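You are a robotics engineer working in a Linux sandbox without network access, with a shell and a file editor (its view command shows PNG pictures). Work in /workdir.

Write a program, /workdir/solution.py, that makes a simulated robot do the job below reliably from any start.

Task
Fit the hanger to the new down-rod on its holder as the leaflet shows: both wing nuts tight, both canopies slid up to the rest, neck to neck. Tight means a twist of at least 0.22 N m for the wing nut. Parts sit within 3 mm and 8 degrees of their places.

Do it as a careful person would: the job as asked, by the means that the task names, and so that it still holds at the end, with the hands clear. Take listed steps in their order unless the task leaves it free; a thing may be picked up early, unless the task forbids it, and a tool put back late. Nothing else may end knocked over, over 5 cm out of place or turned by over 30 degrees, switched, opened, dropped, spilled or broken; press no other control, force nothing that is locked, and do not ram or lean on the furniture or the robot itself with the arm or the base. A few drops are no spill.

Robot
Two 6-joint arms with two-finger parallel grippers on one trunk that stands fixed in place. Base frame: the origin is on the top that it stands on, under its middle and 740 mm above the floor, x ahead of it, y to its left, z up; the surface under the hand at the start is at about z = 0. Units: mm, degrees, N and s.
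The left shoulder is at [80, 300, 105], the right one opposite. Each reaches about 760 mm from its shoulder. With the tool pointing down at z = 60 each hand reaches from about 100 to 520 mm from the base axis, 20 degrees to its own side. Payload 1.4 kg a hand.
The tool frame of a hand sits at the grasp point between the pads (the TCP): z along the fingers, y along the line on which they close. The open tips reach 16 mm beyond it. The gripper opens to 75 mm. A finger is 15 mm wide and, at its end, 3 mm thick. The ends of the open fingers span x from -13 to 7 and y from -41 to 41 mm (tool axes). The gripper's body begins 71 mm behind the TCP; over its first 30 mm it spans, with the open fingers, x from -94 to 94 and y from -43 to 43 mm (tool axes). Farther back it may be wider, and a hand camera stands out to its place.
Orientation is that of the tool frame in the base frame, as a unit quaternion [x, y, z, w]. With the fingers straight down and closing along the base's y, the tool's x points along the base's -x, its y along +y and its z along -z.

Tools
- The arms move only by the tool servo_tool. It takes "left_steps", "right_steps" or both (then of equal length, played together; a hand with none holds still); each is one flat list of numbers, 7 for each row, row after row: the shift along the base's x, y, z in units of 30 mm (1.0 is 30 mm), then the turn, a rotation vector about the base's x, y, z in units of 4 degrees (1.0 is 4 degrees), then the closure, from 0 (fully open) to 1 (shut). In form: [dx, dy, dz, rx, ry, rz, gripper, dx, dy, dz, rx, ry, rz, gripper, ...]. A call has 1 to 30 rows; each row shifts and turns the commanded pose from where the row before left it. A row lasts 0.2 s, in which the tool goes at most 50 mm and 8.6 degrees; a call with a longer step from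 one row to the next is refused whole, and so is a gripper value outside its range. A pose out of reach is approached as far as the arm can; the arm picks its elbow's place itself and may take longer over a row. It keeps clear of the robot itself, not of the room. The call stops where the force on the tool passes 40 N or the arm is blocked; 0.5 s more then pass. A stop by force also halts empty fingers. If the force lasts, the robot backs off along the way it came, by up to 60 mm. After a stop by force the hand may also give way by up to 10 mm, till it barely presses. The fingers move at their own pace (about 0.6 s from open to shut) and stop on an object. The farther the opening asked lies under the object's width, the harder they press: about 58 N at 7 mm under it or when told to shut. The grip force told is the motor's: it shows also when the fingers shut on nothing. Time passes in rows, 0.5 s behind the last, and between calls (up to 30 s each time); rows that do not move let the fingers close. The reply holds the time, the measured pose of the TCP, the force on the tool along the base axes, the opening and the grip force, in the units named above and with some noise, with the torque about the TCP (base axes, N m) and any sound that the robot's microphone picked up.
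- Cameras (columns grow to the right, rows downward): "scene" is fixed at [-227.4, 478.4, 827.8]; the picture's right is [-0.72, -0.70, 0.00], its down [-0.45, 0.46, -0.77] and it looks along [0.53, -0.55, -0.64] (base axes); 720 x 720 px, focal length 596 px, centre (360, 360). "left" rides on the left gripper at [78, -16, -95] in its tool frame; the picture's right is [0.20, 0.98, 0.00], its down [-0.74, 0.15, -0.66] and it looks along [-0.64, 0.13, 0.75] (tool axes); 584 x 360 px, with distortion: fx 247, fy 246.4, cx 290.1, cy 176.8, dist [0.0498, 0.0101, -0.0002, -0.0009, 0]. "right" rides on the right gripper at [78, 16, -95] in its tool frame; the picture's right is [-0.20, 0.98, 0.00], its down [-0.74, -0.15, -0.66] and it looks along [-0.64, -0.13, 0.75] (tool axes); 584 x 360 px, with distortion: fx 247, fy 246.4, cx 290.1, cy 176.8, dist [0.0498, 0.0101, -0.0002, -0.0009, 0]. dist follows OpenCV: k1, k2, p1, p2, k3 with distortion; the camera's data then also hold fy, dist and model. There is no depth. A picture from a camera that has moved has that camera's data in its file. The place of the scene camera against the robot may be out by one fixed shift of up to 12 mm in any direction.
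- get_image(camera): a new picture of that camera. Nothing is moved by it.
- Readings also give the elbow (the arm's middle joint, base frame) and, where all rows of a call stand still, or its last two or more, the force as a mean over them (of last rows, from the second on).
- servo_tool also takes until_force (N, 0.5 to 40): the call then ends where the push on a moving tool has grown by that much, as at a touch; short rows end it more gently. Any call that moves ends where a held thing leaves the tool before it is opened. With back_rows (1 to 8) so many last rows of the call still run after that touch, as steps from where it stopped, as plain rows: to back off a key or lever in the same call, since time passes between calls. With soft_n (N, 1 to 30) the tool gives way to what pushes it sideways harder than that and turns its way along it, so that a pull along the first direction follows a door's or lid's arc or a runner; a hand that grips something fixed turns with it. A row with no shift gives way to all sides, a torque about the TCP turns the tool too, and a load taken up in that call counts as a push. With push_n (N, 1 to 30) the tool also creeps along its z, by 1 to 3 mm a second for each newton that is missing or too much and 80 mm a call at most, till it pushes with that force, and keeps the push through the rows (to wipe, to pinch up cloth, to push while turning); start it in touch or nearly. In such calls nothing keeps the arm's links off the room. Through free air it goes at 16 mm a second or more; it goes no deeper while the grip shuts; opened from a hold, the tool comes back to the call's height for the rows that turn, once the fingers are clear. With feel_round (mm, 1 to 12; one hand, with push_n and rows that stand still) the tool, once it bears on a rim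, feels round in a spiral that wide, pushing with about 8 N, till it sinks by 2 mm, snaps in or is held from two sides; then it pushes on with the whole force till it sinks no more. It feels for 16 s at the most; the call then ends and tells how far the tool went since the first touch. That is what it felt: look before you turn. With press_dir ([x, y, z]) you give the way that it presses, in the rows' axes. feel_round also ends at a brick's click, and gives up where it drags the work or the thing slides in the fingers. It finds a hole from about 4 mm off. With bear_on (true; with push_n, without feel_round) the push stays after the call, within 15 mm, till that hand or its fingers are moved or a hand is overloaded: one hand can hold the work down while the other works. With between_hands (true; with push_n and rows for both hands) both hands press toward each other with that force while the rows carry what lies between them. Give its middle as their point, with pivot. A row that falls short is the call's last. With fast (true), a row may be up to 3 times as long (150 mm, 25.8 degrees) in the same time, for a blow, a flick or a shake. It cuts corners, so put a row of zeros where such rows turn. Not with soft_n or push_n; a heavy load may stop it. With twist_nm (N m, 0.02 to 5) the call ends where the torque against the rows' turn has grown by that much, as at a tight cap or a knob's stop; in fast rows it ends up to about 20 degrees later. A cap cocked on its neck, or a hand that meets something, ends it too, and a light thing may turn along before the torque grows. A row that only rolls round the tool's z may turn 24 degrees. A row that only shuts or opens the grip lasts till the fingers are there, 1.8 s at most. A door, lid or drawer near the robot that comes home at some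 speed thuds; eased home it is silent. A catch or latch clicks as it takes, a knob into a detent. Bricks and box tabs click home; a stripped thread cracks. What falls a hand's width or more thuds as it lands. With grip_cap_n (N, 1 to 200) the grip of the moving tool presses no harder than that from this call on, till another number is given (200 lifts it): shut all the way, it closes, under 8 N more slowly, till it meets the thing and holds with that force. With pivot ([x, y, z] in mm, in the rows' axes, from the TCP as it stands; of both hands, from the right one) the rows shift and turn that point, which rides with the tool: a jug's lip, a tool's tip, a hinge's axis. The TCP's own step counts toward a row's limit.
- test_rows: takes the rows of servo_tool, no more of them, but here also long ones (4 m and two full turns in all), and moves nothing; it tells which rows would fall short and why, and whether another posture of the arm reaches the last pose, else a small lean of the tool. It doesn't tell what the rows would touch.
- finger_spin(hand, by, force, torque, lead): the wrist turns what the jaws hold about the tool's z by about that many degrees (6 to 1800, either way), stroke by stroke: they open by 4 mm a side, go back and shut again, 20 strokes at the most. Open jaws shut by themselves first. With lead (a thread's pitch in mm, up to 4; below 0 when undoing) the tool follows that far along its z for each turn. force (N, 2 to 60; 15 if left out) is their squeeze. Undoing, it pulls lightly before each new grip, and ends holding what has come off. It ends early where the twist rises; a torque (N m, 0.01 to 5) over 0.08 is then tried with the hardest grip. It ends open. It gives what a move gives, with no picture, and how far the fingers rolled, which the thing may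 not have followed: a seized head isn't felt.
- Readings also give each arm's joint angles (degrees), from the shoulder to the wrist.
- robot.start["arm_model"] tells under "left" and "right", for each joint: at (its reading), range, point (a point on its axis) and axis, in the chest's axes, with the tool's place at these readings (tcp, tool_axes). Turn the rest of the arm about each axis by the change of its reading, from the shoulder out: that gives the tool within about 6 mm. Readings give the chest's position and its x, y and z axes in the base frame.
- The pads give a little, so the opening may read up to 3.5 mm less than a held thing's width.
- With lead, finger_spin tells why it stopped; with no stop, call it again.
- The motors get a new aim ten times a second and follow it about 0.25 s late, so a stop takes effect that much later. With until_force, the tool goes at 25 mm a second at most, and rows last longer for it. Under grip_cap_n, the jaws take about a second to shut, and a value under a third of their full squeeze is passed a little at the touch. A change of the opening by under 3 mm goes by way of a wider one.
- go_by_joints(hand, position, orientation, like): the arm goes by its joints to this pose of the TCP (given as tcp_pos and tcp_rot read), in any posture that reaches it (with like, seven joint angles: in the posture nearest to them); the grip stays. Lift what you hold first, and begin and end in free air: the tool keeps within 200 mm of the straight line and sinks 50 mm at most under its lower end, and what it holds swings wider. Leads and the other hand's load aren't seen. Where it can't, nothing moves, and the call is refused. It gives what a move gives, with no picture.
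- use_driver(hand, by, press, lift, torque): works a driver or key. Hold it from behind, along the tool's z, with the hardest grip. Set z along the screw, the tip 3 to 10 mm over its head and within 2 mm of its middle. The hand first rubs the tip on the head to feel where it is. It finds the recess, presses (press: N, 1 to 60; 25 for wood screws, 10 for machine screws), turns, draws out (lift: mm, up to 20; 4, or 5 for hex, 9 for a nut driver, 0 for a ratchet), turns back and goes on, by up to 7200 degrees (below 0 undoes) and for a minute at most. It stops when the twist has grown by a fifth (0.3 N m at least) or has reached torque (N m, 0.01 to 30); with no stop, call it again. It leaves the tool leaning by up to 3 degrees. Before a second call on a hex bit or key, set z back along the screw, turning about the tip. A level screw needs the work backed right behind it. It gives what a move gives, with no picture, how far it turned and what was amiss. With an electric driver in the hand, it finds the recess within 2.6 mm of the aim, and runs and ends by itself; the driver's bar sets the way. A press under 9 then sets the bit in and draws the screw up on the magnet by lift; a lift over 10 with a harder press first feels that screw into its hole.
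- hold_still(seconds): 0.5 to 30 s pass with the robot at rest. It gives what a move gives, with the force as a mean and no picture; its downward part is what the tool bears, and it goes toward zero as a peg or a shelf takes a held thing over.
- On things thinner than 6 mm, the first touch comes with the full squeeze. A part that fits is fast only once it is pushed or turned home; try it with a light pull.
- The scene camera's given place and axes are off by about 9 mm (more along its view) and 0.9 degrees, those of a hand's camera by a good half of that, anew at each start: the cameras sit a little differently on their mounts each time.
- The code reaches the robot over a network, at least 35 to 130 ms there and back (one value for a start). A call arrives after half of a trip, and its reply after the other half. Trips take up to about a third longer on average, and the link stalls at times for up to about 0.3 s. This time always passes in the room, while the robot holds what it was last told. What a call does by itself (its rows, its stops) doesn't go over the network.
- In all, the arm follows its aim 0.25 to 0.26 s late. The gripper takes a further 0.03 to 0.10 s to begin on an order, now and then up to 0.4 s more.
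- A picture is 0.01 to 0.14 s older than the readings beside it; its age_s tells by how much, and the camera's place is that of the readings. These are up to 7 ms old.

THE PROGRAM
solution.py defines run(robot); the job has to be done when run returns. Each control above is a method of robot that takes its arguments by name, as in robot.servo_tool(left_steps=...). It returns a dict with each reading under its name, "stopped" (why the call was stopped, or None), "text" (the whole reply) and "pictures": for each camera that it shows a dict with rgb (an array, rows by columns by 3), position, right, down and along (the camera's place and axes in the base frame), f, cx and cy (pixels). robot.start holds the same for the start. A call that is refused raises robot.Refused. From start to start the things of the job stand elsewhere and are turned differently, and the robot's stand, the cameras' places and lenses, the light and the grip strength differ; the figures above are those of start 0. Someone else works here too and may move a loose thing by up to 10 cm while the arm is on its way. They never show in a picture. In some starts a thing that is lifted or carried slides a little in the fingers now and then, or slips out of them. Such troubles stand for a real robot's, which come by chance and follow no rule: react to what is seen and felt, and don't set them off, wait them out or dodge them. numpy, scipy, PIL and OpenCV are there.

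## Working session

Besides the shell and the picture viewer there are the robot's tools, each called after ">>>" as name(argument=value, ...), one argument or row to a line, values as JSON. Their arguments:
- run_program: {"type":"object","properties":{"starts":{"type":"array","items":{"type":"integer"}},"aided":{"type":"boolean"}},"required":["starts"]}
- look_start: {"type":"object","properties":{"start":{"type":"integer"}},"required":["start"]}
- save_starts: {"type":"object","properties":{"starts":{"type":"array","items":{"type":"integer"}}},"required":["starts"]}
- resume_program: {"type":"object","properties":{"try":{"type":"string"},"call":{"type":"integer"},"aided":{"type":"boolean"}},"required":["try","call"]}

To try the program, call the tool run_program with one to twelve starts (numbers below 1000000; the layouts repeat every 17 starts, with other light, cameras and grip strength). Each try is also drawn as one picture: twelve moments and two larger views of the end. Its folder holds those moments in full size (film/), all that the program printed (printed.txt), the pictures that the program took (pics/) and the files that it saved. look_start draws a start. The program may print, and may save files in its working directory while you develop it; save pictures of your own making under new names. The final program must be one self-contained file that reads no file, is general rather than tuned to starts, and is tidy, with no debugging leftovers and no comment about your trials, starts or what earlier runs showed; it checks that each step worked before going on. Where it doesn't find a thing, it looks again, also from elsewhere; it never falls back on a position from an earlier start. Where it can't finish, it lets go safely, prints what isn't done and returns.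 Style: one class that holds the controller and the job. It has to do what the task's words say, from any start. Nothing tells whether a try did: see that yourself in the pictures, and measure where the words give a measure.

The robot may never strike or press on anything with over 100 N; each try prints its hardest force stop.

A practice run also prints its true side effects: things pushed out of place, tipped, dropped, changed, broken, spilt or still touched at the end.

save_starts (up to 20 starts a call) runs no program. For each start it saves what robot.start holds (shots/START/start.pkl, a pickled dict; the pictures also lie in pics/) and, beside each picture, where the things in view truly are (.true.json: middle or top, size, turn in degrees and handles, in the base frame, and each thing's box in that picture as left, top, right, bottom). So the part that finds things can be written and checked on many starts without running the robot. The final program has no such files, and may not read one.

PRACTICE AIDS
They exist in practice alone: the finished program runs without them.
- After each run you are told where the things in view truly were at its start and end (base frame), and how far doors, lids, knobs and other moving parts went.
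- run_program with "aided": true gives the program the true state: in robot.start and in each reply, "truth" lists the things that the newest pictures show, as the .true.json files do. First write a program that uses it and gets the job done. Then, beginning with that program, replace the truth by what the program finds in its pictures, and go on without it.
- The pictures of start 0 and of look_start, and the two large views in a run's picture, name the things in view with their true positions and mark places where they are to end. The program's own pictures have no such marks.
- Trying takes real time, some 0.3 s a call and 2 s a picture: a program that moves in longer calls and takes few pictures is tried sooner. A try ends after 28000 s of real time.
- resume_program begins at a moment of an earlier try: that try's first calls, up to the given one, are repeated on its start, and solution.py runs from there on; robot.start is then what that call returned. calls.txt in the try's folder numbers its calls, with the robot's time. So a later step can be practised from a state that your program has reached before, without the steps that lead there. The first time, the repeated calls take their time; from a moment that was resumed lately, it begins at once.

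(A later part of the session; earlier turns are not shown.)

```bash
cd /workdir; sed -n 420,900p src/e_job.py
```

```text
        balls, solids, gap = self.balls(arm), self.obstacles(arm), 18 + self.unsureness(arm)
        for first in range(0, len(order), 50):
            batch = order[first:first + 50]
            sight = points[batch, None] - towards[batch, None] * np.linspace(12, near, 25)[:, None]
            free = gaps_to(BENCH_SOLIDS, sight, np.linspace(1, 10, 25)) > 0
            free &= clearance(self.root(arm), joints[batch], balls, solids) > gap
            if free.any():
                yield tools[batch[free]]

    def effort(self, arm, joints):
        return np.abs((joints - self.posture(arm)) * [1, 1, 1, 0.6, 0.6, 0.4]).max(-1) / 40

    def holds_for(self, arm, thing, frame, solids):
        """The grasps of the thing lying at this frame that the arm can make: holds in its frame, widths and costs."""
        tools, widths = grasps_of(thing.kind, frame)
        costs, openings = (np.degrees(np.arccos(-tools[:, 2, 2].clip(-1, 1))) / 35) ** 2, widths + thing.kind.slack
        for opening in set(openings):
            own = openings == opening
            costs[own] += self.pose_costs(arm, visits(tools[own], 25 * Z), opening, solids)
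        grasps = Record(holds=inverse(frame) @ tools, widths=widths, openings=openings, leads=np.tile(Z, (len(tools), 1)),
                        costs=costs)
        return subset(grasps, np.isfinite(costs))

    def awkward_holds_for(self, arm, thing, solids, wider, spare):
        """The same for the best few grasps in any attitude, with a wider opening and so much to spare around the hand."""
        kind, grasps = thing.kind, awkward_grasps(thing.kind, thing.frame, self.chance, 40000 if spare > 0 else 150000)
        costs = grasps.costs + self.reach_costs(arm, grasps.tools)[1]
        grasps, costs = subset(grasps, np.isfinite(costs)), costs[np.isfinite(costs)]
        costs[carried(grasps.tools, gripper_balls(arm.name, 30)[::7])[..., 2].min(1) < -2] = np.inf
        grasps = subset(grasps, np.argsort(costs)[:min(np.isfinite(costs).sum(), 2500)])
        grasps.openings = grasps.widths + kind.slack + wider
        for opening in set(grasps.openings):
            own = grasps.openings == opening
            grasps.costs[own] += self.pose_costs(arm, visits(grasps.tools[own], leads=grasps.leads[own]), opening, solids, spare)
        best = np.argsort(grasps.costs)[:min(np.isfinite(grasps.costs).sum(), 150)]
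        best = (k for k in best if fits_between(kind, thing.frame, grasps.tools[k], grasps.openings[k], grasps.leads[k], solids))
        grasps.holds = inverse(thing.frame) @ grasps.tools
        return subset(grasps, np.fromiter(islice(best, 16), int))

    def sight_costs(self, arm, marks, tools):
        """How badly marks (poses, marks, 3) are steered from these tool poses: aslant, unseen or on a long lever."""
        cameras = tools @ arm.mount
        sights = marks - cameras[:, None, :3, 3]
        local = (marks - tools[:, None, :3, 3]) @ tools[:, :3, :3]
        seen = in_frame(arm.lens, to_pixels(arm.lens, sights @ cameras[:, :3, :3]), 30)
        seen &= (local[..., 0] > -50) | (np.abs(local[..., 1]) > 40)
        lever = np.maximum(np.linalg.norm(local - 12 * Z, axis=2) - 70, 0)
        return (6 * (1 + unit(sights)[..., 2]) + 3 * ~seen + lever / 15).mean(1)

    def plan(self, arm, thing, grasps, target, solids):
        """The best of these grasps with which the arm takes the thing to the target, or None."""
        kind, best = thing.kind, None
        goals = np.concatenate([frame @ kind.symmetries[:None if target.any_way_round else 1] for frame in target.frames])
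        for width in set(grasps.widths):
            own = subset(grasps, grasps.widths == width)
            ends = (goals[:, None] @ own.holds).reshape(-1, 4, 4)
            stages = visits(ends, -target.way * (target.entry + target.approach))
            stages += [(turned(np.eye(4), turn(Z, -angle), target.marks[0]) @ stages[0][0], 6)
                       for angle in np.arange(target.sweep, 0, -30)]
            costs = self.pose_costs(arm, stages, width + kind.slack - 2, solids)
            if target.way is Y and width > 20:
                costs += np.where(np.isfinite(self.pose_costs(arm, [(ends, 2)], width, solids)), 0, 8)
            if target.care:
                costs += target.care * self.sight_costs(arm, target.marks[None], ends)
            costs = costs.reshape(len(goals), -1) + own.costs
            goal, hold = np.unravel_index(costs.argmin(), costs.shape)
            if costs.min() < (best.cost if best else np.inf):
                best = Record(arm=arm, thing=thing, target=target, cost=costs.min(), hold=own.holds[hold], width=width,
                              opening=own.openings[hold], lead=own.leads[hold], goal=goals[goal], aside=np.zeros(3),
                              drift=np.zeros(3), twist=0.0, strokes=0, awkward=False)
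        return best

    def shove_plan(self, thing, solids):
        """A plan to push the thing a short way over the mat, to where it lies flat and can be grasped."""
        kind, plans, downhill = thing.kind, [], thing.frame[:3, 2] * thing.frame[2, 2]
        for way in ring(circle(1, 12), 0) @ turn(Z, heading(thing.frame[:3, 0])).T:
            if not slides_freely(apply(thing.frame, kind.surface), np.linspace(0, SHOVE + 5, 6)[:, None] * way, solids["left"]):
                continue
            goal = nearest_rest(kind, shifted(thing.frame, SHOVE * way))
            cost = min(np.min(self.holds_for(arm, thing, goal, solids[hand]).costs, initial=np.inf)
                       for hand, arm in self.arms.items()) - 4 * way @ downhill
            for opening in np.array([0.7, 0.4, 0.2]) * min(kind.radius, 46) if np.isfinite(cost) else ():
                tools = shoving_poses(kind, thing.frame, way, opening)
                stages = [(all_shifted(tools, along * way + up * Z), gap)
                          for along, up, gap in ((0, 0, 4), (SHOVE / 2, 0, 4), (SHOVE, 0, 4), (0, 35, 15), (SHOVE, 35, 15))]
                for hand, arm in self.arms.items() if len(tools) else ():
                    costs = self.pose_costs(arm, stages, opening, solids[hand]) + 6 * (1 + tools[:, 2, 2]) - opening / 30
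                    plans.append(Record(arm=arm, thing=thing, target=None, cost=cost + costs.min(), opening=opening,
                                        way=way, hold=inverse(thing.frame) @ tools[costs.argmin()]))
        return cheapest(plan for plan in plans if np.isfinite(plan.cost))

    def best_plan(self, thing, grasps, targets, solids):
        """The best plan of both arms; the later targets are second choices."""
        best = None
        for rank, target in enumerate(targets):
            for hand, arm in self.arms.items():
                if len(grasps[hand].holds) and (best is None or best.cost > 1.5 * rank):
                    plan = self.plan(arm, thing, grasps[hand], target, solids[hand])
                    if plan and (best is None or plan.cost + 1.5 * rank < best.cost):
                        best, plan.cost = plan, plan.cost + 1.5 * rank
        return best

    def free_spots(self, thing):
        """Places on the mat with room around them, the roomiest and handiest first."""
        spots = lattice(np.arange(-300, -40, 20), np.arange(-620, 380, 20), [20])
        solids = np.r_[self.obstacles(self.arms["left"], [thing], planning=True), WORKROOM]
        room = distances(solids, spots * [1, 1, 0.2]).min(0) - min(thing.kind.radius, 60)
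        reach = np.min([np.abs(np.linalg.norm(spots - self.root(arm)[:3, 3], axis=1) - 370)
                        for arm in self.arms.values()], 0)
        merit = np.minimum(room, 60) - reach / 5 - np.linalg.norm(spots - thing.frame[:3, 3], axis=1) / 20
        chosen = []
        for spot in spots[np.argsort(-merit)][:(room > 12).sum()]:
            if room[(spots == spot).all(1)][0] > 12 and all(np.linalg.norm(spot - other) > 70 for other in chosen):
                chosen.append(spot)
        return np.array(chosen) * [1, 1, 0]

    def staging_plan(self, thing, grasps, targets, solids, limit):
        """A plan to lay the thing down where it can be taken anew for the targets, at a cost under the limit."""
        kind, best, found = thing.kind, None, 0
        rest = kind.rests[kind is CANOPY]
        for spot in self.free_spots(thing)[:6]:
            for yaw in range(0, 1 if kind.turns > 2 and kind is not CANOPY else 360, 30):
                frame = pose(spot, turn(Z, yaw)) @ rest
                if distances(solids["left"], apply(frame, kind.corners[::5])).min() < 8:
                    continue
                anew = {hand: self.holds_for(arm, thing, frame, solids[hand]) for hand, arm in self.arms.items()}
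                second = self.best_plan(thing, anew, targets, solids)
                if second and second.cost < limit:
                    first = self.best_plan(thing, grasps, [on_mat([frame])], solids)
                    if first and max(first.cost, second.cost) < limit:
                        found += 1
                        first.cost += second.cost
                        best = first if best is None or first.cost < best.cost else best
            if found > 2 or best and best.cost < 6:
                break
        return best

    def rescue_plan(self, thing, grasps, solids):
        """A plan to bring the thing to a roomy spot, turned towards lying flat as far as the hand can."""
        kind, axes, best = thing.kind, thing.frame[:3, :3], None
        up = np.sign(axes[2, 2]) * Z if kind.flips else Z
        righting = turn_of(turn_onto(axes[:, 2], up)) * all(kind is not other for other in (CANOPY, ROD, BOLT))
        spots = self.free_spots(thing)[:3]
        for left in np.arange(0, np.linalg.norm(righting) + 5, 10) if len(spots) else ():
            leaning = turn(righting, 1 - left / max(np.linalg.norm(righting), 1)) @ axes
            rest = pose((0, 0, 1.5 - (kind.corners @ leaning[2]).min()), leaning)
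            frames = [pose(spot, turn(Z, yaw)) @ rest for spot in spots for yaw in range(0, 360, 20)]
            plan = self.best_plan(thing, grasps, [on_mat(frames, False)], solids)
            if plan and (best is None or plan.cost + left / 5 < best.cost):
                best, plan.cost, plan.awkward = plan, plan.cost + left / 5, True
        return best

    def options(self, things):
        for thing in things:
            solids = {hand: self.obstacles(arm, [thing], planning=True) for hand, arm in self.arms.items()}
            yield thing, {hand: self.holds_for(arm, thing, thing.frame, solids[hand]) for hand, arm in self.arms.items()}, solids

    def choose(self, things, targets, straight=True):
        """Which of the things to take and how: straight to a target if that is easy, else to a better place."""
        options = list(self.options(things))
        plans = [self.best_plan(thing, grasps, targets, solids) for thing, grasps, solids in options if straight]
        direct = cheapest(plans)
        if direct and (direct.cost < 7 or direct.thing.moves):
            return direct
        options.sort(key=lambda option: min(np.min(own.costs, initial=99) for own in option[1].values()))
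        for thing, grasps, solids in options:
            if any(len(own.holds) for own in grasps.values()):
                staging = self.staging_plan(thing, grasps, targets, solids, direct.cost - 1 if direct else np.inf)
                if staging:
                    return staging
        return direct or next(filter(None, self.last_resorts(options)), None)

    def last_resorts(self, options):
        """Plans for things that no plain grasp reaches, from the surest on."""
        for wider, spare in ((0, 4), (10, 4), (0, -1), (10, -1)):
            for thing, _, solids in options:
                grasps = {hand: self.awkward_holds_for(arm, thing, solids[hand], wider, spare) for hand, arm in self.arms.items()}
                yield any(len(own.holds) for own in grasps.values()) and self.rescue_plan(thing, grasps, solids)
                if wider and spare > 0:
                    yield self.shove_plan(thing, solids)

    def move(self, plan):
        """Carry out a plan that only takes a part to a better place."""
        if plan.target is None:
            self.shove(plan)
        elif self.pick_up(plan):
            if plan.awkward and np.linalg.norm(turn_of(plan.arm.load.grip @ plan.hold)) > 12:
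                self.lay_aside(plan.arm)
            else:
                self.put_down(plan)

    def shove(self, plan):
        arm, thing = plan.arm, plan.thing
        self.say("PLAN shove", thing.kind.name, arm.name, plan.cost, plan.way)  #dev
        self.park(self.other(arm))
        arm.closure = 1 - plan.opening / OPEN
        self.travel(arm, shifted(thing.frame @ plan.hold, 35 * Z))
        height = (thing.frame @ plan.hold)[2, 3]
        for above in (12, 0):
            if not self.refine(arm, thing, self.look(arm)):
                self.misses.append((thing.kind, thing.frame[:3, 3]))
                raise Missing(thing)
            tool = thing.frame @ plan.hold
            tool[2, 3] = height
            self.hover(arm, shifted(tool, above * Z), speed=4)
        for shift in (SHOVE * plan.way, (SHOVE - 6) * plan.way, (SHOVE - 6) * plan.way + 40 * Z):
            self.glide(arm, shifted(tool, shift), speed=3 + shift[2] / 8, still=1)
        thing.frame = shifted(thing.frame, SHOVE * plan.way)
        self.lose(thing)

    def is_in_the_way(self, thing, kind):
        """Whether a loose part must be moved before one of this kind is fitted: for room, or to stay within reach."""
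        place = thing.frame[None, :3, 3]
        if is_on_holder(thing):
            return thing.kind is not kind
        if thing.kind is CANOPY and (kind is ROD or kind is CANOPY and not self.fitted[-2]):
            return distances(ROD_ROOM, place).min() < 42
        rod = moved(ROD.solids, STEPS[4].targets[0].frames[0])
        return kind is ROD and thing.kind is not ROD and distances(rod, place).min() < 90 and not any(
            (self.holds_for(arm, thing, thing.frame, np.r_[self.obstacles(arm, [thing], True), rod]).costs < 6).any()
            for arm in self.arms.values())

    # ---- looking over the bench ----

    def find_stand(self):
        """Where the robot stands at the bench, roughly, from the scene camera."""
        picture = self.robot.get_image(camera="scene")["pictures"]["scene"]
        found = find_bench(Record(rgb=picture["rgb"], lens=lens_of(picture), camera=camera_of(picture), hidden=None,
                                  fields={}))
        stand = inverse(found.frame)
        self.errors[:3] = *stand[:2, 3], heading(stand[:3, 0])
        return found.share

    def sights(self, arm, view, cameras, spots):
        """How well cameras with this view's lens and fingers would see each spot, from 0 to 1."""
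        local = (spots - cameras[:, None, :3, 3]) @ cameras[:, :3, :3]
        pixels, ranges = to_pixels(view.lens, local), np.linalg.norm(local, axis=2)
        seen = (local[..., 2] > 20) & in_frame(view.lens, pixels, 15)
        seen &= sample(cv2.dilate(view.hidden, np.ones((21, 21))), pixels, cv2.INTER_NEAREST) == 0
        solids = np.r_[BENCH_SOLIDS, moved(ROBOT_SOLIDS, self.stand())]
        some = seen.any(0)
        seen[:, some] &= ~screened(solids[solids[:, 2] > 19], cameras[:, :3, 3], spots[some])
        steep = (cameras[:, 2:3, 3] - spots[:, 2]) / ranges
        return seen * np.clip((420 - ranges) / 100, 0, 1) * np.clip((steep - 0.4) / 0.2, 0, 1)

    def best_lookout(self, arm, view, spots, needs, unlike=()):
        """The tool pose that shows most of what is still needed of the spots, and how much that is."""
        batches = list(self.lookouts(arm, spots[needs > 0], 200, 310, unlike, steep=40))
        if not batches:
            return None, 0
        tools = np.concatenate(batches)[:250]
        gains = np.minimum(self.sights(arm, view, tools @ arm.mount, spots[needs > 0]), needs[needs > 0]).sum(1)
        merits = gains / (4 + self.effort(arm, joints_for(self.root(arm), tools)))
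        for direction in unlike:
            merits *= np.clip(np.linalg.norm((tools @ arm.mount)[:, :3, 2] - direction, axis=1) / 0.6, 0.05, 1)
        return tools[merits.argmax()], gains[merits.argmax()]

    def look_from(self, arm, tool):
        """Go to a tool pose and look; the view also tells what is known to stand in it, apart from the wood."""
        self.travel(arm, tool)
        view = self.look(arm)
        links = [arm_solids(link_frames(self.root(own), self.posture(own))) for own in (arm, self.other(arm))]
        solids = np.concatenate([ROOM_SOLIDS, moved(ROBOT_SOLIDS, self.stand()), links[0][:2], links[1]])
        view.screens = joined(solid_mesh(solids), *[placed(thing.kind.mesh, thing.frame) for thing in self.fitted if thing])
        view.screens.materials[:] = OTHER
        return view

    def try_look(self, arm, tool):
        """The view from a tool pose in a list, which is empty where the arm does not get there."""
        try:
            return [self.look_from(arm, tool)]
        except Trouble as trouble:
            self.say("no look", trouble)  #dev
            self.setbacks += 1
            if self.setbacks > 30:
                raise
            return []

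    def anchor(self, arm):
        """Learn the arm's errors from views of the wooden fixtures from several sides."""
        edges = BENCH_MESH.edges[BENCH_MESH.edges[..., 2].min(1) > 1]
        lengths = np.linalg.norm(edges[:, 1] - edges[:, 0], axis=1)
        edges = edges[self.chance.choice(len(edges), 300, p=lengths / lengths.sum())]
        marks = edges[:, 0] + self.chance.uniform(size=(300, 1)) * (edges[:, 1] - edges[:, 0]) + Z
        self.set_jaws(arm, 0)
        view, views, tried = self.picture(arm), [], []
        for _ in range(10):
            tool, _ = self.best_lookout(arm, view, marks, np.ones(len(marks)), tried)
            for view in [] if tool is None else self.try_look(arm, tool):
                tried.append(view.camera[:3, 2])
                views += [view] * view.anchored
            if len(views) == 3:
                return views
        raise Trouble("the holder is not seen")

    def survey(self, spots, views=(), times=2.0):
        """Take pictures till each spot has been seen so many times, as far as the arms can."""
        views, needs = list(views), np.full(len(spots), times)
        for view in views:
            needs -= self.sights(view.arm, view, view.camera[None], spots)[0]
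        reaches = {hand: np.linalg.norm(spots - self.root(arm)[:3, 3], axis=1) for hand, arm in self.arms.items()}
        for arm in self.arms.values():
            own = (reaches[arm.name] < 700) & (reaches[arm.name] <= reaches[self.other(arm).name])
            view = None
            while (own * needs).max() > 0.3 and len(views) < 40:
                if view is None:
                    self.park(self.other(arm))
                    self.set_jaws(arm, 0)
                    view = self.picture(arm)
                tool, gain = self.best_lookout(arm, view, spots, own * needs)
                if gain < min(7, len(spots) / 20):
                    break
                for view in self.try_look(arm, tool):
                    views.append(view)
                    needs -= self.sights(arm, view, view.camera[None], spots)[0]
        return views

    def views_of(self, point, near=140, far=260, slant=0):
        """One picture of a point after another, each from a new side, by the nearer arm as long as it can."""
        sides = []
        for arm in sorted(self.arms.values(), key=lambda arm: np.linalg.norm(self.root(arm)[:3, 3] - point)):
            self.park(self.other(arm))
            for _ in range(4):
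                tools = next(self.lookouts(arm, point, near, far, sides, slant=slant), None)
                if tools is None:
                    break
                arm.closure = 1.0
                sides.append(unit(point - (tools[0] @ arm.mount)[:3, 3]))
                yield from self.try_look(arm, tools[0])

    def close_views(self, point):
        return list(islice(self.views_of(point), 2))

    def washer_is_on(self, goal):
        """A washer hardly shows on the strap from above, so look for its rim from the side."""
        for view in islice(self.views_of(goal[:3, 3], 130, 200, slant=52), 3):
            contrast = rim_contrast(view, goal[:3, 3], WASHER.radius)
            self.say("washer rim", contrast, angle_between(goal[:3, 3] - view.camera[:3, 3], -Z))  #dev
            if contrast > 0.07:
                return True
        return False

    def lacking(self, kind):
        return sum(step.kind is kind for step in STEPS) - sum(thing.kind is kind for thing in self.things)

    def add_part(self, stock, kind, found, views):
        """Enter a part that was found, unless a known one lies there or it has been sought there in vain before."""
        place = found.frame[:3, 3]
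        taken = any(distances(moved(thing.kind.solids, thing.frame), place[None]).min() < 3 * (thing.kind is kind) - 1
                    or thing.kind is kind and np.linalg.norm(thing.frame[:3, 3] - place) < 8 for thing in self.things)
        if taken or sum(missed is kind and np.linalg.norm(at - place) < 8 for missed, at in self.misses) > 1:
            return
        if kind is BOLT:
            found.frame = find_flats(views_on(views, kind, found.frame, self.scenery()), found.frame, self.scenery(), 1)
        spread = spread_of(2, 2, 2, 4, 4, 4) if found.leaning else spread_of(2, 2, 0.6, 0.6, 0.6, 4)
        spread[3:] *= min(1, 30 / kind.radius)
        if kind is ROD:
            spread = widened(spread, seen_from(found.frame, spread_of(0, 0, 0, 4, 0, 0)))
        self.things.append(thing_of(kind, found.frame, spread))
        cross_out(stock, self.things[-1])
        self.say("found", kind.name, found.frame[:3, 3], found.share, found.leaning)  #dev

    def take_stock(self, views, spots):
        """Add the lacking parts that the views show among the spots; doubtful ones are looked at more closely."""
        stock = colour_map(views, spots)
        for thing in self.things:
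            cross_out(stock, thing)
        for kind in filter(self.lacking, KINDS):
            doubtful = []
            for view in views:
                view.fields.clear()
            for proposal in islice(proposals(stock, kind), self.lacking(kind) + 4):
                found = identify(views, kind, proposal, self.scenery())
                if found and found.share > 0.56 and not found.leaning and kind is not ROD:
                    self.add_part(stock, kind, found, views)
                elif found and found.share > 0.25:
                    doubtful.append((found.share * proposal.score, proposal, found))
                if self.lacking(kind) <= sum(found.share > 0.5 for *_, found in doubtful):
                    break
            for _, proposal, found in sorted(doubtful, key=lambda entry: -entry[0]):
                place = found.frame[:3, 3]
                if self.lacking(kind) and all(np.linalg.norm(place - thing.frame[:3, 3]) > 10 for thing in self.things):
                    self.say("doubtful", kind.name, place, found.share, proposal.score, found.leaning)  #dev
                    if kind is ROD:
                        close = [view for end in (-X, X) for view in self.close_views(apply(found.frame, ROD_HOLE * end))]
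                        found = close and find_holes(close, found.frame, self.scenery())
                    else:
                        close = self.close_views(place)
                        found = identify(close, kind, proposal, self.scenery())
                        if found and found.share < 0.68 * kind.contrast:
                            other = any_way_up(close, kind, place, self.scenery())
                            self.say("any way up", found.share, other.share, found.support, other.support)  #dev
                            found = other if other.share > max(found.share + 0.1, 0.55) else found
                    if found and found.share > 0.4:
                        self.add_part(stock, kind, found, close)

    def find_parts(self, views=()):
        """Search till all parts are known, first around the place where one was lost."""
        solids = np.r_[BENCH_SOLIDS[BENCH_SOLIDS[:, 2] > 25], moved(ROBOT_SOLIDS, self.stand()), UNDER_SHELF]
        spots = SPOTS[distances(solids, SPOTS).min(0) > 8]
        apart = 0 * spots[:, 0] if self.last_seen is None else np.linalg.norm((spots - self.last_seen)[:, :2], axis=1)
        for radius in (2000, 2000) if self.last_seen is None else (125, 260, 2000):
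            self.searching = any(map(self.lacking, KINDS))
            if self.searching:
                self.take_stock(self.survey(spots[apart < radius], views), spots[apart < radius])
                views = ()
        if any(map(self.lacking, KINDS)):
            self.misses = []
        self.searching, self.last_seen = False, None

    # ---- seeing parts closely ----

    def watch(self, thing):
        """Carry this thing's pose along with the arms' errors from now on."""
        self.watched = thing
        self.doubt[WATCHED, :] = self.doubt[:, WATCHED] = 0
        if thing:
            self.doubt[WATCHED, WATCHED] = thing.spread @ thing.spread.T

    def refine(self, arm, thing, view, leeways=(0.0, 2.5), least=0.33):
        """Improve a resting thing's pose from the arm's newest view; False where it is not seen there."""
        if thing is not self.watched:
            self.watch(thing)
        slopes = -self.camera_slopes(arm, thing.frame[:3, 3])
        slopes[:, WATCHED] = np.eye(6)
        around, before, best = self.scenery([thing]), thing.frame, None
        for leeway in leeways:
            doubt = self.doubt.copy()
            doubt[WATCHED, WATCHED] += spread_of(leeway, leeway, 0.3 * leeway, leeway, leeway, 3 * leeway) ** 2
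            spread = root_of(slopes @ doubt @ slopes.T + VIEW_NOISE ** 2)
            found = locate([view], thing.kind, thing.frame, spread, around)
            self.last = found  #dev
            if found.support > 6 and found.share > (best[0].share + 0.15 if best else least * thing.kind.contrast):
                best = found, slopes, spread, doubt
            if found.share > 0.62 * thing.kind.contrast:
                break
        if best:
            self.absorb(*best)
            thing.frame = unspun(thing.kind, thing.frame, before)
            view.camera = self.tool(arm) @ arm.mount
        return best is not None

    def refine_grip(self, arm, view):
        """Measure how the load lies in the fingers, which it may have slid between; False where it is not seen."""
        load, kind = arm.load, arm.load.thing.kind
        fingers = finger_mesh(arm.width)
        around = joined(fingers, box(-900, 900, -900, 900, 300, 301, OTHER))
        close = Record(rgb=view.rgb, lens=view.lens, camera=arm.mount, hidden=None, fields={})
        band = np.zeros(view.rgb.shape[:2], np.uint8)
        band[int(project(close, [[-5, -40, -60], [-5, 40, -60]])[:, 1].min()) - 12:] = 1
        for pixel in outline(close, fingers, np.eye(4), placed(kind.mesh, load.grip), spacing=1).pixels:
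            cv2.circle(band, tuple(pixel.round().astype(int).tolist()), 1, 1, -1)
        close.hidden = band
        found = locate([close], kind, load.taken, about_pinch(load.taken, load.doubt), around)
        moved_on = not np.array_equal(load.doubt, GRIP_DOUBT)
        self.fits = [found]  #dev
        for scale in (1, 2.5):
            if found.share < 0.85 * load.share / scale ** 0.5:
                doubt = widened(load.doubt, scale * SLIDE, WOBBLE * (kind is CANOPY))
                slid = locate([close], kind, load.taken, about_pinch(load.taken, doubt), around)
                self.fits.append(slid)  #dev
                if (slid.support > 1.1 * found.support + 4 and slid.share > max(found.share + 0.1, 0.6 * load.share)
                        and is_pinched(kind, slid.frame, load.width)):
                    found, moved_on = slid, True
        if found.share < 0.25 * kind.contrast:
            return False
        load.grip, load.spread = unspun(kind, found.frame, load.grip), found.spread
        if moved_on and found.share > 0.6 * load.share:
            load.taken, load.doubt = load.grip, GRIP_DOUBT
        load.share = max(found.share, 0.9 * load.share)
        self.carry_along(arm, self.tool(arm))
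        return True

    # ---- picking up and putting in place ----

    def grasp(self, plan):
        """Close in on the plan's part by sight and take hold of it; False where it lies too differently for the plan."""
        arm, thing, kind, opening = plan.arm, plan.thing, plan.thing.kind, plan.opening
        self.park(self.other(arm))
        arm.closure = 1 - opening / OPEN
        self.travel(arm, backed(thing.frame @ plan.hold, 40, plan.lead))
```

```bash
cd /workdir; sed -n 900,1435p src/e_job.py
```

```text
        self.travel(arm, backed(thing.frame @ plan.hold, 40, plan.lead))
        for distance in (min(kind.radius / 3 + 7, 18), 0):
            view = self.look(arm)
            if not self.refine(arm, thing, view):
                self.misses.append((kind, thing.frame[:3, 3]))
                raise Missing(thing)
            if kind is BOLT:
                thing.frame = find_flats([view], thing.frame, self.scenery([thing]))
            tool = thing.frame @ plan.hold
            if not self.can_reach(arm, tool, opening, thing, 3 + thing.replans):
                thing.replans += 1
                return False
            if distance:
                self.hover(arm, backed(tool, distance, plan.lead))
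        self.glide(arm, backed(tool, 3, plan.lead))
        self.glide(arm, shifted(tool, -1.3 * Z * (kind is STRAP or kind is WASHER)), speed=2.5, still=1)
        self.shut(arm, min(kind.force, 20) if plan.awkward else kind.force)
        if not self.may_hold(arm, plan.width if not plan.awkward else 0) or arm.width > opening - 2:
            raise Missing(thing)
        grip = inverse(self.tool(arm)) @ thing.frame
        grip[1, 3] = inverse(plan.hold)[1, 3]
        self.watch(None)
        wobble = 2 if plan.awkward else kind is CANOPY
        arm.load = Record(thing=thing, grip=grip, taken=grip, spread=GRIP_DOUBT, share=0.9 * kind.contrast,
                          doubt=np.hypot(GRIP_DOUBT, wobble * WOBBLE), width=arm.width)
        arm.trimming = 0.35
        return True

    @staticmethod
    def may_hold(arm, width):
        """Whether the opening allows for a thing of this width; the pads give, so a thin one does not show."""
        return width < 4 or max(width - 7, 0.8) < arm.width < width + 3

    def check_load(self, arm):
        """Look at the load and measure how it lies in the fingers."""
        view = self.look(arm)
        if not (self.may_hold(arm, arm.load.width) and self.refine_grip(arm, view)):
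            raise Trouble(f"the {arm.load.thing.kind.name} has slipped")
        return view

    def let_go(self, arm, frame, spread, opening):
        """Open the fingers on a load that rests at this frame, draw back and look whether it does."""
        thing = arm.load.thing
        self.set_jaws(arm, opening)
        thing.frame, thing.spread, arm.load = frame, spread, None
        self.hover(arm, backed(self.tool(arm), 40), speed=8)
        view = self.look(arm)
        if not self.refine(arm, thing, view):
            raise Missing(thing)
        return view

    def put_down(self, plan):
        arm, thing, goal = plan.arm, plan.thing, plan.goal
        self.travel(arm, shifted(goal, 18 * Z) @ (plan.hold if plan.awkward else inverse(arm.load.grip)))
        self.refine_grip(arm, self.look(arm))
        tool = shifted(goal, -0.7 * Z) @ inverse(arm.load.grip)
        if plan.awkward:
            tool = goal @ plan.hold
            goal = tool @ arm.load.grip
        balls = gripper_balls(arm.name, plan.width + thing.kind.slack)
        tool = shifted(tool, Z * max(0, -1 - (apply(tool, balls[:, :3])[:, 2] - balls[:, 3]).min()))
        self.glide(arm, tool, speed=3, still=2)
        thing.moves += 1
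        self.let_go(arm, nearest_rest(thing.kind, goal), spread_of(2, 2, 0.3, 2, 2, 5), arm.width + thing.kind.slack)

    def measure_carriers(self, arm, view, way):
        """Find how the bolts stand in their pockets or, for what goes along it, how the rod lies."""
        for thing, play in [(self.rod, ROD_PLAY)] if way is Y else [(bolt, BOLT_PLAY) for bolt in self.bolts if bolt]:
            thing.spread = widened(thing.spread * 0.5, play)
            self.watch(thing)
            self.refine(arm, thing, view, leeways=(0.0,), least=0.4)
        self.watch(None)

    def peck(self, plan, attempt, view):
        """Aim the next try a little differently."""
        way, (along, across, twist) = plan.target.way, PECKS[attempt % len(PECKS)]
        sight = unit(np.cross(way, np.cross(plan.target.marks.mean(0) - view.camera[:3, 3], way)))
        plan.aside = along * sight + across * np.cross(way, sight)
        if plan.thing.kind is BOLT:
            before = plan.goal
            plan.goal = turned(before, turn(Z, twist - plan.twist))
            if self.can_seat(plan):
                plan.twist = twist
            else:
                plan.goal = before

    def can_seat(self, plan):
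        """Whether the hand can bring the load home as it now lies in the fingers, well clear of the leaflet."""
        arm, tool = plan.arm, self.tool_for(plan, plan.target.entry)
        balls = gripper_balls(arm.name, arm.width)
        return (gaps_to(ROOM_SOLIDS, carried(tool[None], balls), balls[:, 3])[0] > 0
                and self.can_reach(arm, tool, arm.width + 3, plan.thing, 6))

    def lined_up(self, goal, target, depth):
        """The goal, moved sideways to where the bolts or the rod are at that depth past their ends."""
        if target.way is Y:
            along = self.rod.frame[:3, 0] * np.sign(self.rod.frame[1, 0])
            post = self.rod.frame[:3, 3] + (max(depth, 0) - 150.2) * along
            return shifted(turned(goal, turn_onto(Y, along), target.marks[0]), (post - target.marks[0]) * [1, 0, 1])
        if not target.bolts:
            return goal
        posts = np.array([apply(self.bolts[k].frame, (21 - max(depth, 0)) * Z) for k in target.bolts])
        offsets = (posts - target.marks) * [1, 1, 0]
        yaw = np.degrees((offsets[-1, 0] - offsets[0, 0]) / PITCH)
        return shifted(turned(goal, turn(Z, yaw)), offsets.mean(0))

    def shortfalls(self, plan, depth):
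        """The shifts that would take the part's bores home, on the line that they should have at this depth."""
        marks = apply(inverse(plan.goal), plan.target.marks)
        return apply(self.lined_up(plan.goal, plan.target, depth), marks) - apply(plan.thing.frame, marks)

    def progress(self, plan, depth):
        """How far the part's bores have at least gone onto their places, and how far they are off them sideways."""
        way, shifts = plan.target.way, self.shortfalls(plan, depth)
        return plan.target.entry - (shifts @ way).max(), np.linalg.norm(np.cross(shifts, way), axis=1).max()

    def is_seated(self, plan):
        depth, off = self.progress(plan, plan.target.entry)
        self.say("seated?", plan.target.entry - depth, off, angle_between(plan.thing.frame[:3, 2], plan.goal[:3, 2]))  #dev
        return depth > plan.target.entry - 2.6 and off < 3.2 and angle_between(plan.thing.frame[:3, 2], plan.goal[:3, 2]) < 8

    def tool_for(self, plan, depth):
        """The tool pose to aim at so as to hold the load at this depth on its place."""
        place, target = self.lined_up(plan.goal, plan.target, depth), plan.target
        shift = (depth - target.entry) * target.way + plan.aside + plan.drift
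        return shifted(place, shift) @ inverse(plan.arm.load.grip)

    def engage(self, plan, pushes, enough, centred, first=0):
        """Start the load onto its place by light tries, till a picture shows it deep enough and centred.

        Where a try strayed from its aim, the next one allows for that.
        """
        arm, thing, target = plan.arm, plan.thing, plan.target
        self.travel(arm, self.tool_for(plan, -target.approach))
        for attempt in range(first, first + len(PECKS)):
            view = self.check_load(arm)
            self.measure_carriers(arm, view, target.way)
            if not self.can_seat(plan):
                raise Trouble(f"the {thing.kind.name} lies badly in the fingers")
            self.peck(plan, attempt, view)
            self.hover(arm, self.tool_for(plan, -4.5))
            self.check_load(arm)
            misses = []
            for push in pushes:
                self.glide(arm, self.tool_for(plan, push), speed=2.0, still=2)
                misses.append((self.shortfalls(plan, push).mean(0) + plan.aside) * (target.way == 0))
                depth, off = self.progress(plan, push)
                self.say("push", push, "depth", depth, "off", off, misses[-1])  #dev
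                if depth < push - 1.9 and push < pushes[-1]:
                    break
            else:
                self.check_load(arm)
                depth, off = self.progress(plan, push)
                self.say("try", attempt, "depth", depth, "off", off)  #dev
                if depth > enough and off < centred:
                    return attempt
            plan.drift = (plan.drift + 0.8 * (misses[0] - misses[0].clip(-0.8, 0.8))).clip(-4, 4)
            self.hover(arm, shifted(self.tool(arm), -(13 + max(depth, 0)) * target.way), speed=4)
            if attempt % 5 == 4 and not self.fitted[2] and any(self.bolts):
                self.check_bolts(arm)
        raise Trouble(f"the {thing.kind.name} does not go onto its place")

    def check_bolts(self, arm):
        """Look from higher up whether the bolts, which nothing holds yet, still stand in their pockets."""
        tool = self.tool(arm)
        self.hover(arm, shifted(tool, 20 * Z))
        view = self.check_load(arm)
        for bolt in filter(None, self.bolts):
            found = locate([view], BOLT, bolt.frame, widened(BOLT_PLAY, 2 * VIEW_NOISE), self.scenery([bolt]))
            if found.total > 15 and found.share < 0.25:
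                raise Missing(bolt)
        self.hover(arm, tool)

    def slide_home(self, plan, depth):
        """Carry the load on from this depth in stages, easing back and trying anew where it sticks, and let go of it."""
        arm, thing, target, way, jams = plan.arm, plan.thing, plan.target, plan.target.way, 0
        end = target.entry + 1 + 0.7 * thing.pushes
        while depth < end:
            depth = min(depth + (8 if way is Y else 5), end)
            self.glide(arm, self.tool_for(plan, depth), speed=2.5, still=1)
            reached, off = self.progress(plan, depth)
            self.say("down", depth, reached, off)  #dev
            if reached < min(depth, target.entry) - 2.8 or off > 3.5 + 2 * (way is Y):
                if reached > target.entry - 5 and way is not Y:
                    break
                jams += 1
                if jams > len(PECKS):
                    raise Trouble(f"the {thing.kind.name} jams")
                depth, plan.aside = min(reached, depth) - 2.5, np.zeros(3)
                self.glide(arm, self.tool_for(plan, depth), still=3)
                self.peck(plan, jams - 1, self.check_load(arm))
                plan.aside *= 0.7
        self.refine_grip(arm, self.look(arm))
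        self.say("home", target.entry, *self.progress(plan, depth))  #dev
        home = self.lined_up(plan.goal, target, target.entry)
        if way is Y:
            thing.hanging, home = True, shifted(home, -Z)
        return self.let_go(arm, home, spread_of(0.6, 0.6, 0.4, 1, 1, 1.5) if way is not Y else spread_of(1, 1.5, 0.6, 4, 1, 2),
                           arm.width + thing.kind.slack)

    def push_canopy(self, thing, target):
        """Take a canopy that hangs on the rod anew and slide it home."""
        left = way_left(thing, target)
        start, plans = shifted(target.frames[0], -left * Y), []
        for arm in self.arms.values():
            solids = self.obstacles(arm, [thing], planning=True)
            way = target_of(target.frames, way=Y, approach=left / 2, care=0, any_way_round=False)
            plans.append(self.plan(arm, thing, self.holds_for(arm, thing, start, solids), way, solids))
        plan = cheapest(plans)
        if plan is None:
            raise Trouble("the canopy cannot be reached on the rod")
        plan.target, thing.frame = target, unspun(CANOPY, thing.frame, start)
        self.say("PLAN push", plan.arm.name, plan.cost, plan.width, left)  #dev
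        if self.grasp(plan):
            thing.pushes += 1
            self.slide_home(plan, target.entry - left)

    # ---- the wing nuts ----

    def stroke(self, arm, axis, start, angle, **options):
        """Turn the hand clockwise about the upright axis, from the tool pose start, following the thread."""
        angles = np.linspace(0, angle, int(abs(angle) / 7.8) + 2)[1:]
        tools = [shifted(turned(start, turn(Z, -part), axis), -LEAD * part / 360 * Z) for part in angles]
        return self.follow(arm, joints_for(self.root(arm), np.array(tools)), **options)

    def start_nut(self, plan):
        """Set the nut on its bolt's end and give it a first turn under a light push; undo that if it sits askew."""
        arm, nut, sweep, attempt = plan.arm, plan.thing, plan.target.sweep, -1
        for _ in range(4):
            attempt = self.engage(plan, (3,), 1.3, 1.8, attempt + 1)
            plan.axis = apply(self.bolts[plan.target.bolts[0]].frame, 21 * Z)
            start, plan.hold = self.tool_for(plan, 3), inverse(arm.load.grip)
            self.stroke(arm, plan.axis, start, sweep, still=2, twist_nm=0.3)
            self.check_load(arm)
            offset = apply(nut.frame, -8.7 * Z) - plan.axis
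            self.say("started", offset)  #dev
            if offset[2] < -0.8 and np.linalg.norm(offset[:2]) < 2.4:
                plan.last_yaw, plan.frictions = heading(plan.goal[:3, 0]) - sweep, [0.1]
                arm.load, nut.plan = None, plan
                nut.frame = pose((*plan.axis[:2], min(nut.frame[2, 3], BOLT_TOP + 7.5)), turn(Z, heading(nut.frame[:3, 0])))
                return
            self.stroke(arm, plan.axis, self.tool(arm), -wrap(heading(plan.goal[:3, 0]) - heading(nut.frame[:3, 0])) - 2)
            self.hover(arm, shifted(self.tool(arm), 15 * Z), speed=4)
        raise Trouble("the wing nut does not take its thread")

    def nut_grip(self, plan, angle):
        """The tool pose at the nut's present height, that far before the end of the hand's stroke."""
        return pose((*plan.axis[:2], plan.thing.frame[2, 3]), turn(Z, plan.last_yaw + angle)) @ plan.hold

    def stroke_left(self, plan):
        """How many degrees the hand may still turn the nut before it must take a new grip."""
        return wrap(heading((self.tool(plan.arm) @ inverse(plan.hold))[:3, 0]) - plan.last_yaw - 60) + 60

    def bear_down(self, plan):
        """Use up the stroke in small steps, or stop once two in a row find the nut tight; the twist of the last two."""
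        arm, lead, twists = plan.arm, 3.5, [0.0, 0.0]
        while self.stroke_left(plan) > 4 and min(twists[-2:]) < TIGHT and len(twists) < 45:
            before = self.stroke_left(plan)
            self.stroke(arm, plan.axis, self.nut_grip(plan, before), min(lead, before + 4), still=2)
            twists.append(self.reply[arm.name + "_torque"][2] - np.median(plan.frictions))
            gained = before - self.stroke_left(plan)
            self.say("twist", self.stroke_left(plan), twists[-1], arm.width, lead)  #dev
            lead = np.clip(lead + np.clip(0.5 * (3.5 - gained), -2, 1.2) * (twists[-1] < TIGHT), 2, 12)
        return min(twists[-2:])

    def tighten(self, plan, snug=False):
        """Turn the nut by quarter turns, held in turn by its hub and its wings' ends, till the twist is reached."""
        arm, nut, least, unseen = plan.arm, plan.thing, min(plan.target.sweep - 90, 45), 0

        def room():
            return least + (heading(nut.frame[:3, 0]) - plan.last_yaw - least) % 90

        while plan.strokes < MOST_STROKES:
            plan.strokes += 1
            self.set_jaws(arm, 50)
            now = self.stroke_left(plan)
            if self.stroke(arm, plan.axis, self.nut_grip(plan, now), now - room() - 2, still=2):
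                self.trim(arm)
            nut.spread = spread_of(0.4, 0.4, 0.4, 1, 1, 8)
            self.watch(nut)
            unseen = 0 if self.refine(arm, nut, self.look(arm), leeways=(0.0, 1.0), least=0.4) else unseen + 1
            angle, height = room(), nut.frame[2, 3]
            self.say("nut", plan.strokes, unseen, nut.frame[:3, 3], angle)  #dev
            if abs(angle - self.stroke_left(plan)) > 4:
                self.glide(arm, self.nut_grip(plan, angle))
            self.shut(arm, NUT.force)
            if arm.width < 10 and unseen:
                raise Missing(nut)
            push = (height > NUT_HEIGHT + 6.5) * min(0.8 + plan.strokes / 5, 3)
            if not snug and self.stroke(arm, plan.axis, shifted(self.nut_grip(plan, angle), -push * Z), angle, twist_nm=0.22):
                plan.frictions.append(self.reply[arm.name + "_torque"][2])
            twist = self.bear_down(plan)
            angle -= self.stroke_left(plan)
            nut.frame = shifted(turned(nut.frame, turn(Z, -angle)), -LEAD * angle / 360 * Z)
            snug = twist > 0.13
            if twist > TIGHT:
                self.set_jaws(arm, 50)
                self.watch(None)
                self.hover(arm, shifted(self.tool(arm), 35 * Z), speed=8)
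                if height > NUT_HEIGHT + 2.5:
                    raise Trouble("the wing nut binds on its thread")
                return
        raise Trouble("the wing nut does not come tight")

    def retighten(self, nut):
        plan, arm = nut.plan, nut.plan.arm
        self.park(self.other(arm))
        arm.closure = 1 - 50 / OPEN
        self.travel(arm, shifted(self.nut_grip(plan, 60), 35 * Z))
        self.look(arm)
        self.glide(arm, self.nut_grip(plan, 60))
        self.tighten(plan, snug=nut.frame[2, 3] < NUT_HEIGHT + 1)

    def pick_up(self, plan):
        """Grasp the plan's part and lift it, right off the bolts if it is stuck on them; False where a new plan is needed."""
        arm, thing = plan.arm, plan.thing
        self.say("PLAN", thing.kind.name, arm.name, plan.cost, plan.target.entry, plan.awkward, plan.width, plan.lead, plan.goal[:3, 3], plan.target.sweep)  #dev
        if not self.grasp(plan):
            return False
        if plan.awkward:
            self.hover(arm, backed(self.tool(arm), 40, plan.lead), speed=4)
            self.refine_grip(arm, self.look(arm))
        else:
            self.lift_clear(arm, 25)
            self.check_load(arm)
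        return True

    def lift_clear(self, arm, least):
        """Raise the load by this much, and above the bolts' ends if it is around or beside them."""
        corners = apply(self.tool(arm) @ arm.load.grip, arm.load.thing.kind.corners)
        near = np.linalg.norm(corners[:, None, :2] - [[0, 0], [0, -PITCH]], axis=2).min() < 15
        self.hover(arm, shifted(self.tool(arm), max(least, near * (BOLT_TOP + 15 - corners[:, 2].min())) * Z))

    def advance(self, number):
        """Do the next thing that this step of the leaflet needs; the part, once it is fitted."""
        kind, targets = STEPS[number].kind, STEPS[number].targets
        loose = [thing for thing in self.things if not self.is_fitted(thing)]
        own = [thing for thing in loose if thing.kind is kind]
        for thing in own:
            if thing.plan:
                self.retighten(thing)
                return thing
            if thing.hanging:
                return thing if is_home(thing, targets[0]) else self.push_canopy(thing, targets[0])
        in_the_way = next((thing for thing in loose if self.is_in_the_way(thing, kind)), None)
        if in_the_way:
            plan = self.choose([in_the_way], next(step.targets for step in STEPS if step.kind is in_the_way.kind), False)
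        else:
            plan = self.choose(list(filter(is_on_holder, own)) or own, targets)
        if plan is None:
            raise Trouble(f"no way was found to take the {(in_the_way.kind if in_the_way else kind).name}")
        if plan.target is None or not plan.target.entry:
            return self.move(plan)
        return self.fit_part(plan, number) if self.pick_up(plan) else None

    def fit_part(self, plan, number):
        """Bring the held part to its place; the part, where it is then seen to be home."""
        arm, thing, kind = plan.arm, plan.thing, plan.thing.kind
        if kind is NUT:
            self.start_nut(plan)
            self.tighten(plan)
            return thing
        try:
            self.engage(plan, (2.5, 5.5), 2.7 if kind is BOLT else 3.3, 3.2)
            view = self.slide_home(plan, 5.5)
        except Trouble:
            if arm.load and kind is CANOPY:
                self.glide(arm, self.tool_for(plan, -plan.target.approach), speed=4)
            raise
        if kind is CANOPY or not self.is_seated(plan):
            return None
        self.fitted[number] = thing
        self.measure_carriers(arm, view, -Z)
        if kind is WASHER and not self.washer_is_on(plan.goal):
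            raise Missing(thing)
        return thing

    # ---- the job ----

    def lose(self, thing):
        """Forget where a part is."""
        self.watch(None)
        self.things = [other for other in self.things if other is not thing]
        self.fitted = [None if other is thing else other for other in self.fitted]
        self.last_seen, self.searching = thing.frame[:3, 3], True

    def lay_aside(self, arm):
        """Put the load down wherever there is room for it, lying flat if the hand can."""
        thing, rests = arm.load.thing, arm.load.thing.kind.rests
        self.lift_clear(arm, 5)
        grasp = Record(holds=inverse(arm.load.grip)[None], widths=np.array([arm.width]), openings=np.zeros(1),
                       leads=Z[None], costs=np.zeros(1))
        solids, spots = self.obstacles(arm), self.free_spots(thing)

        def resting(rests, count, lift):
            frames = [pose(spot + lift * Z, turn(Z, yaw)) @ rest
                      for rest in rests for spot in spots[:count] for yaw in range(0, 360, 30)]
            return frames and self.plan(arm, thing, grasp, on_mat(frames), solids)

        def plans():
            yield from (resting([rests[thing.kind is CANOPY]], 4, lift) for lift in (0, 3, 7))
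            yield self.rescue_plan(thing, {arm.name: grasp, self.other(arm).name: Record(holds=[])}, {arm.name: solids})
            yield from (resting(rests, 8, lift) for lift in (0, 7, 15, 30))

        plan = next(filter(None, plans()), None)
        if plan is None:
            raise Trouble(f"there is no room to put the {thing.kind.name} down")
        self.say("PLAN aside", thing.kind.name, plan.cost, plan.awkward, plan.goal[:3, 3], plan.goal[:3, 2])  #dev
        self.put_down(plan)

    def free_hand(self, arm):
        """Bring the hand into free air and empty it."""
        if arm.load:
            self.set_jaws(arm, 0)
            view = self.look(arm)
            thin = arm.load.width < 4
            if self.refine_grip(arm, view) and (thin or arm.width > 0.8) or not thin and arm.width > 1.5:
                arm.load.width = arm.width
                return self.lay_aside(arm)
            self.lose(arm.load.thing)
            arm.load = None
        if clearance(self.root(arm), self.posture(arm), self.balls(arm), self.obstacles(arm))[0] < 12:
            if arm.width > 1:
                self.set_jaws(arm, max(arm.width + 4 * (arm.closure == 1), OPEN * (1 - arm.closure)))
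            self.hover(arm, backed(self.tool(arm), 30))

    def look_over_holder(self, number):
        """After a part was lost near the holder: see whether it fell into its place, and whether the bolts still stand."""
        step = STEPS[number]
        goal = step.targets[0].frames[0]
        if step.kind is WASHER:
            if self.lacking(WASHER) and self.washer_is_on(goal):
                self.things.append(thing_of(WASHER, goal, BOLT_PLAY))
                self.fitted[number] = self.things[-1]
            return
        views = self.close_views(goal[:3, 3])
        for bolt in filter(None, self.bolts) if not self.fitted[2] else ():
            found = locate(views, BOLT, bolt.frame, widened(BOLT_PLAY, 2 * VIEW_NOISE), self.scenery([bolt]), 1)
            if found.total > 15 and found.share < 0.25:
                self.lose(bolt)
        if self.lacking(step.kind) and views and all(self.fitted[:number]):
            frames, spread = [goal], spread_of(0.8, 0.8, 0.6, 0.5, 0.5, 1)
            if step.kind is BOLT:
                frames = [find_flats(views, goal, self.scenery(), 1)]
            if step.kind is CANOPY:
                frames = [shifted(goal, -left * Y - Z) for left in np.arange(0, goal[1, 3] - ROD_END + 20, 16)]
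                spread = spread_of(1, 6, 1, 4, 1, 3)
            found = max((locate(views, step.kind, frame, spread, self.scenery(), 1) for frame in frames),
                        key=lambda found: found.share)
            self.say("landed?", found.share, found.total, found.frame[:3, 3])  #dev
            if found.share > 0.5 * step.kind.contrast ** 0.5 and step.kind is not NUT:
                self.things.append(thing_of(step.kind, found.frame, widened(found.spread, 3 * VIEW_NOISE)))
                self.things[-1].hanging = step.kind is CANOPY
                self.fitted[number] = None if step.kind is CANOPY else self.things[-1]

    def inspect(self):
        """Look over the finished work from a distance; a canopy that is not home counts as still to do."""
        for view in islice(self.views_of(np.array([0, -170, 70.0]), 270, 330), 1):
            for number in (-2, -1):
                canopy = self.fitted[number]
                canopy.spread = widened(canopy.spread, spread_of(0, 1.5, 0, 0, 0, 0))
                if self.refine(view.arm, canopy, view) and not is_home(canopy, STEPS[number].targets[0], 3):
                    self.fitted[number] = None

    def work(self):
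        """Take the leaflet's steps in their order, setting right whatever goes wrong on the way."""
        tries = np.zeros(len(STEPS), int)
        while not all(self.fitted):
            number = [thing is None for thing in self.fitted].index(True)
            tries[number] += 1
            if tries[number] > 14:
                raise Trouble(f"{STEPS[number].name} could not be fitted")
            try:
                self.checkpoint(STEPS[number].name)  #dev
                for arm in self.arms.values():
                    if arm.load or self.upset:
                        self.free_hand(arm)
                self.upset = False
                if self.last_seen is not None and distances(WORKROOM, self.last_seen[None])[0, 0] < 10 < self.last_seen[2] - 25:
                    self.look_over_holder(number)
                    if self.fitted[number] or not all(self.fitted[:number]):
                        self.find_parts()
                        continue
                self.find_parts()
                thing = self.advance(number)
                if thing and thing.kind is NUT and number == 10:
                    self.retighten(self.fitted[9])
                self.fitted[number] = thing
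                if all(self.fitted):
                    self.inspect()
            except Trouble as trouble:
                self.say("TROUBLE", type(trouble).__name__, trouble.args[0].kind.name if isinstance(trouble, Missing) else trouble)  #dev
                self.troubles += 1  #dev
                if self.troubles > self.patience: raise  #dev
                self.upset = True
                if isinstance(trouble, Missing):
                    self.lose(trouble.args[0])

    def get_ready(self):
        """Learn where the robot, its cameras and the parts are."""
        share = self.find_stand()
        self.calibrate()
        if share < 0.55:
            for arm in self.arms.values():
                self.park(arm)
            self.find_stand()
        views = []
        for arm in list(self.arms.values())[::-1]:
            self.park(self.other(arm))
            views += self.anchor(arm)
        self.find_parts(views)

    def finish(self):
        """Empty the hands, take them clear of the work and tell what is left undone."""
        for arm in self.arms.values():
            with suppress(Trouble):
                self.free_hand(arm)
            with suppress(Trouble):
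                if arm.load:
                    self.set_jaws(arm, arm.width + 10)
                    arm.load = None
                    self.free_hand(arm)
            with suppress(Trouble):
                if not all(self.fitted):
                    self.park(arm)
        undone = [step.name for step, thing in zip(STEPS, self.fitted) if thing is None]
        print("Not fitted: " + ", ".join(undone) if undone else "The hanger and both canopies are fitted.")

    def do_job(self):
        try:
            self.get_ready()
            self.work()
        except Trouble as trouble:
            print("Stopped:", trouble)
        finally:
            self.finish()
```

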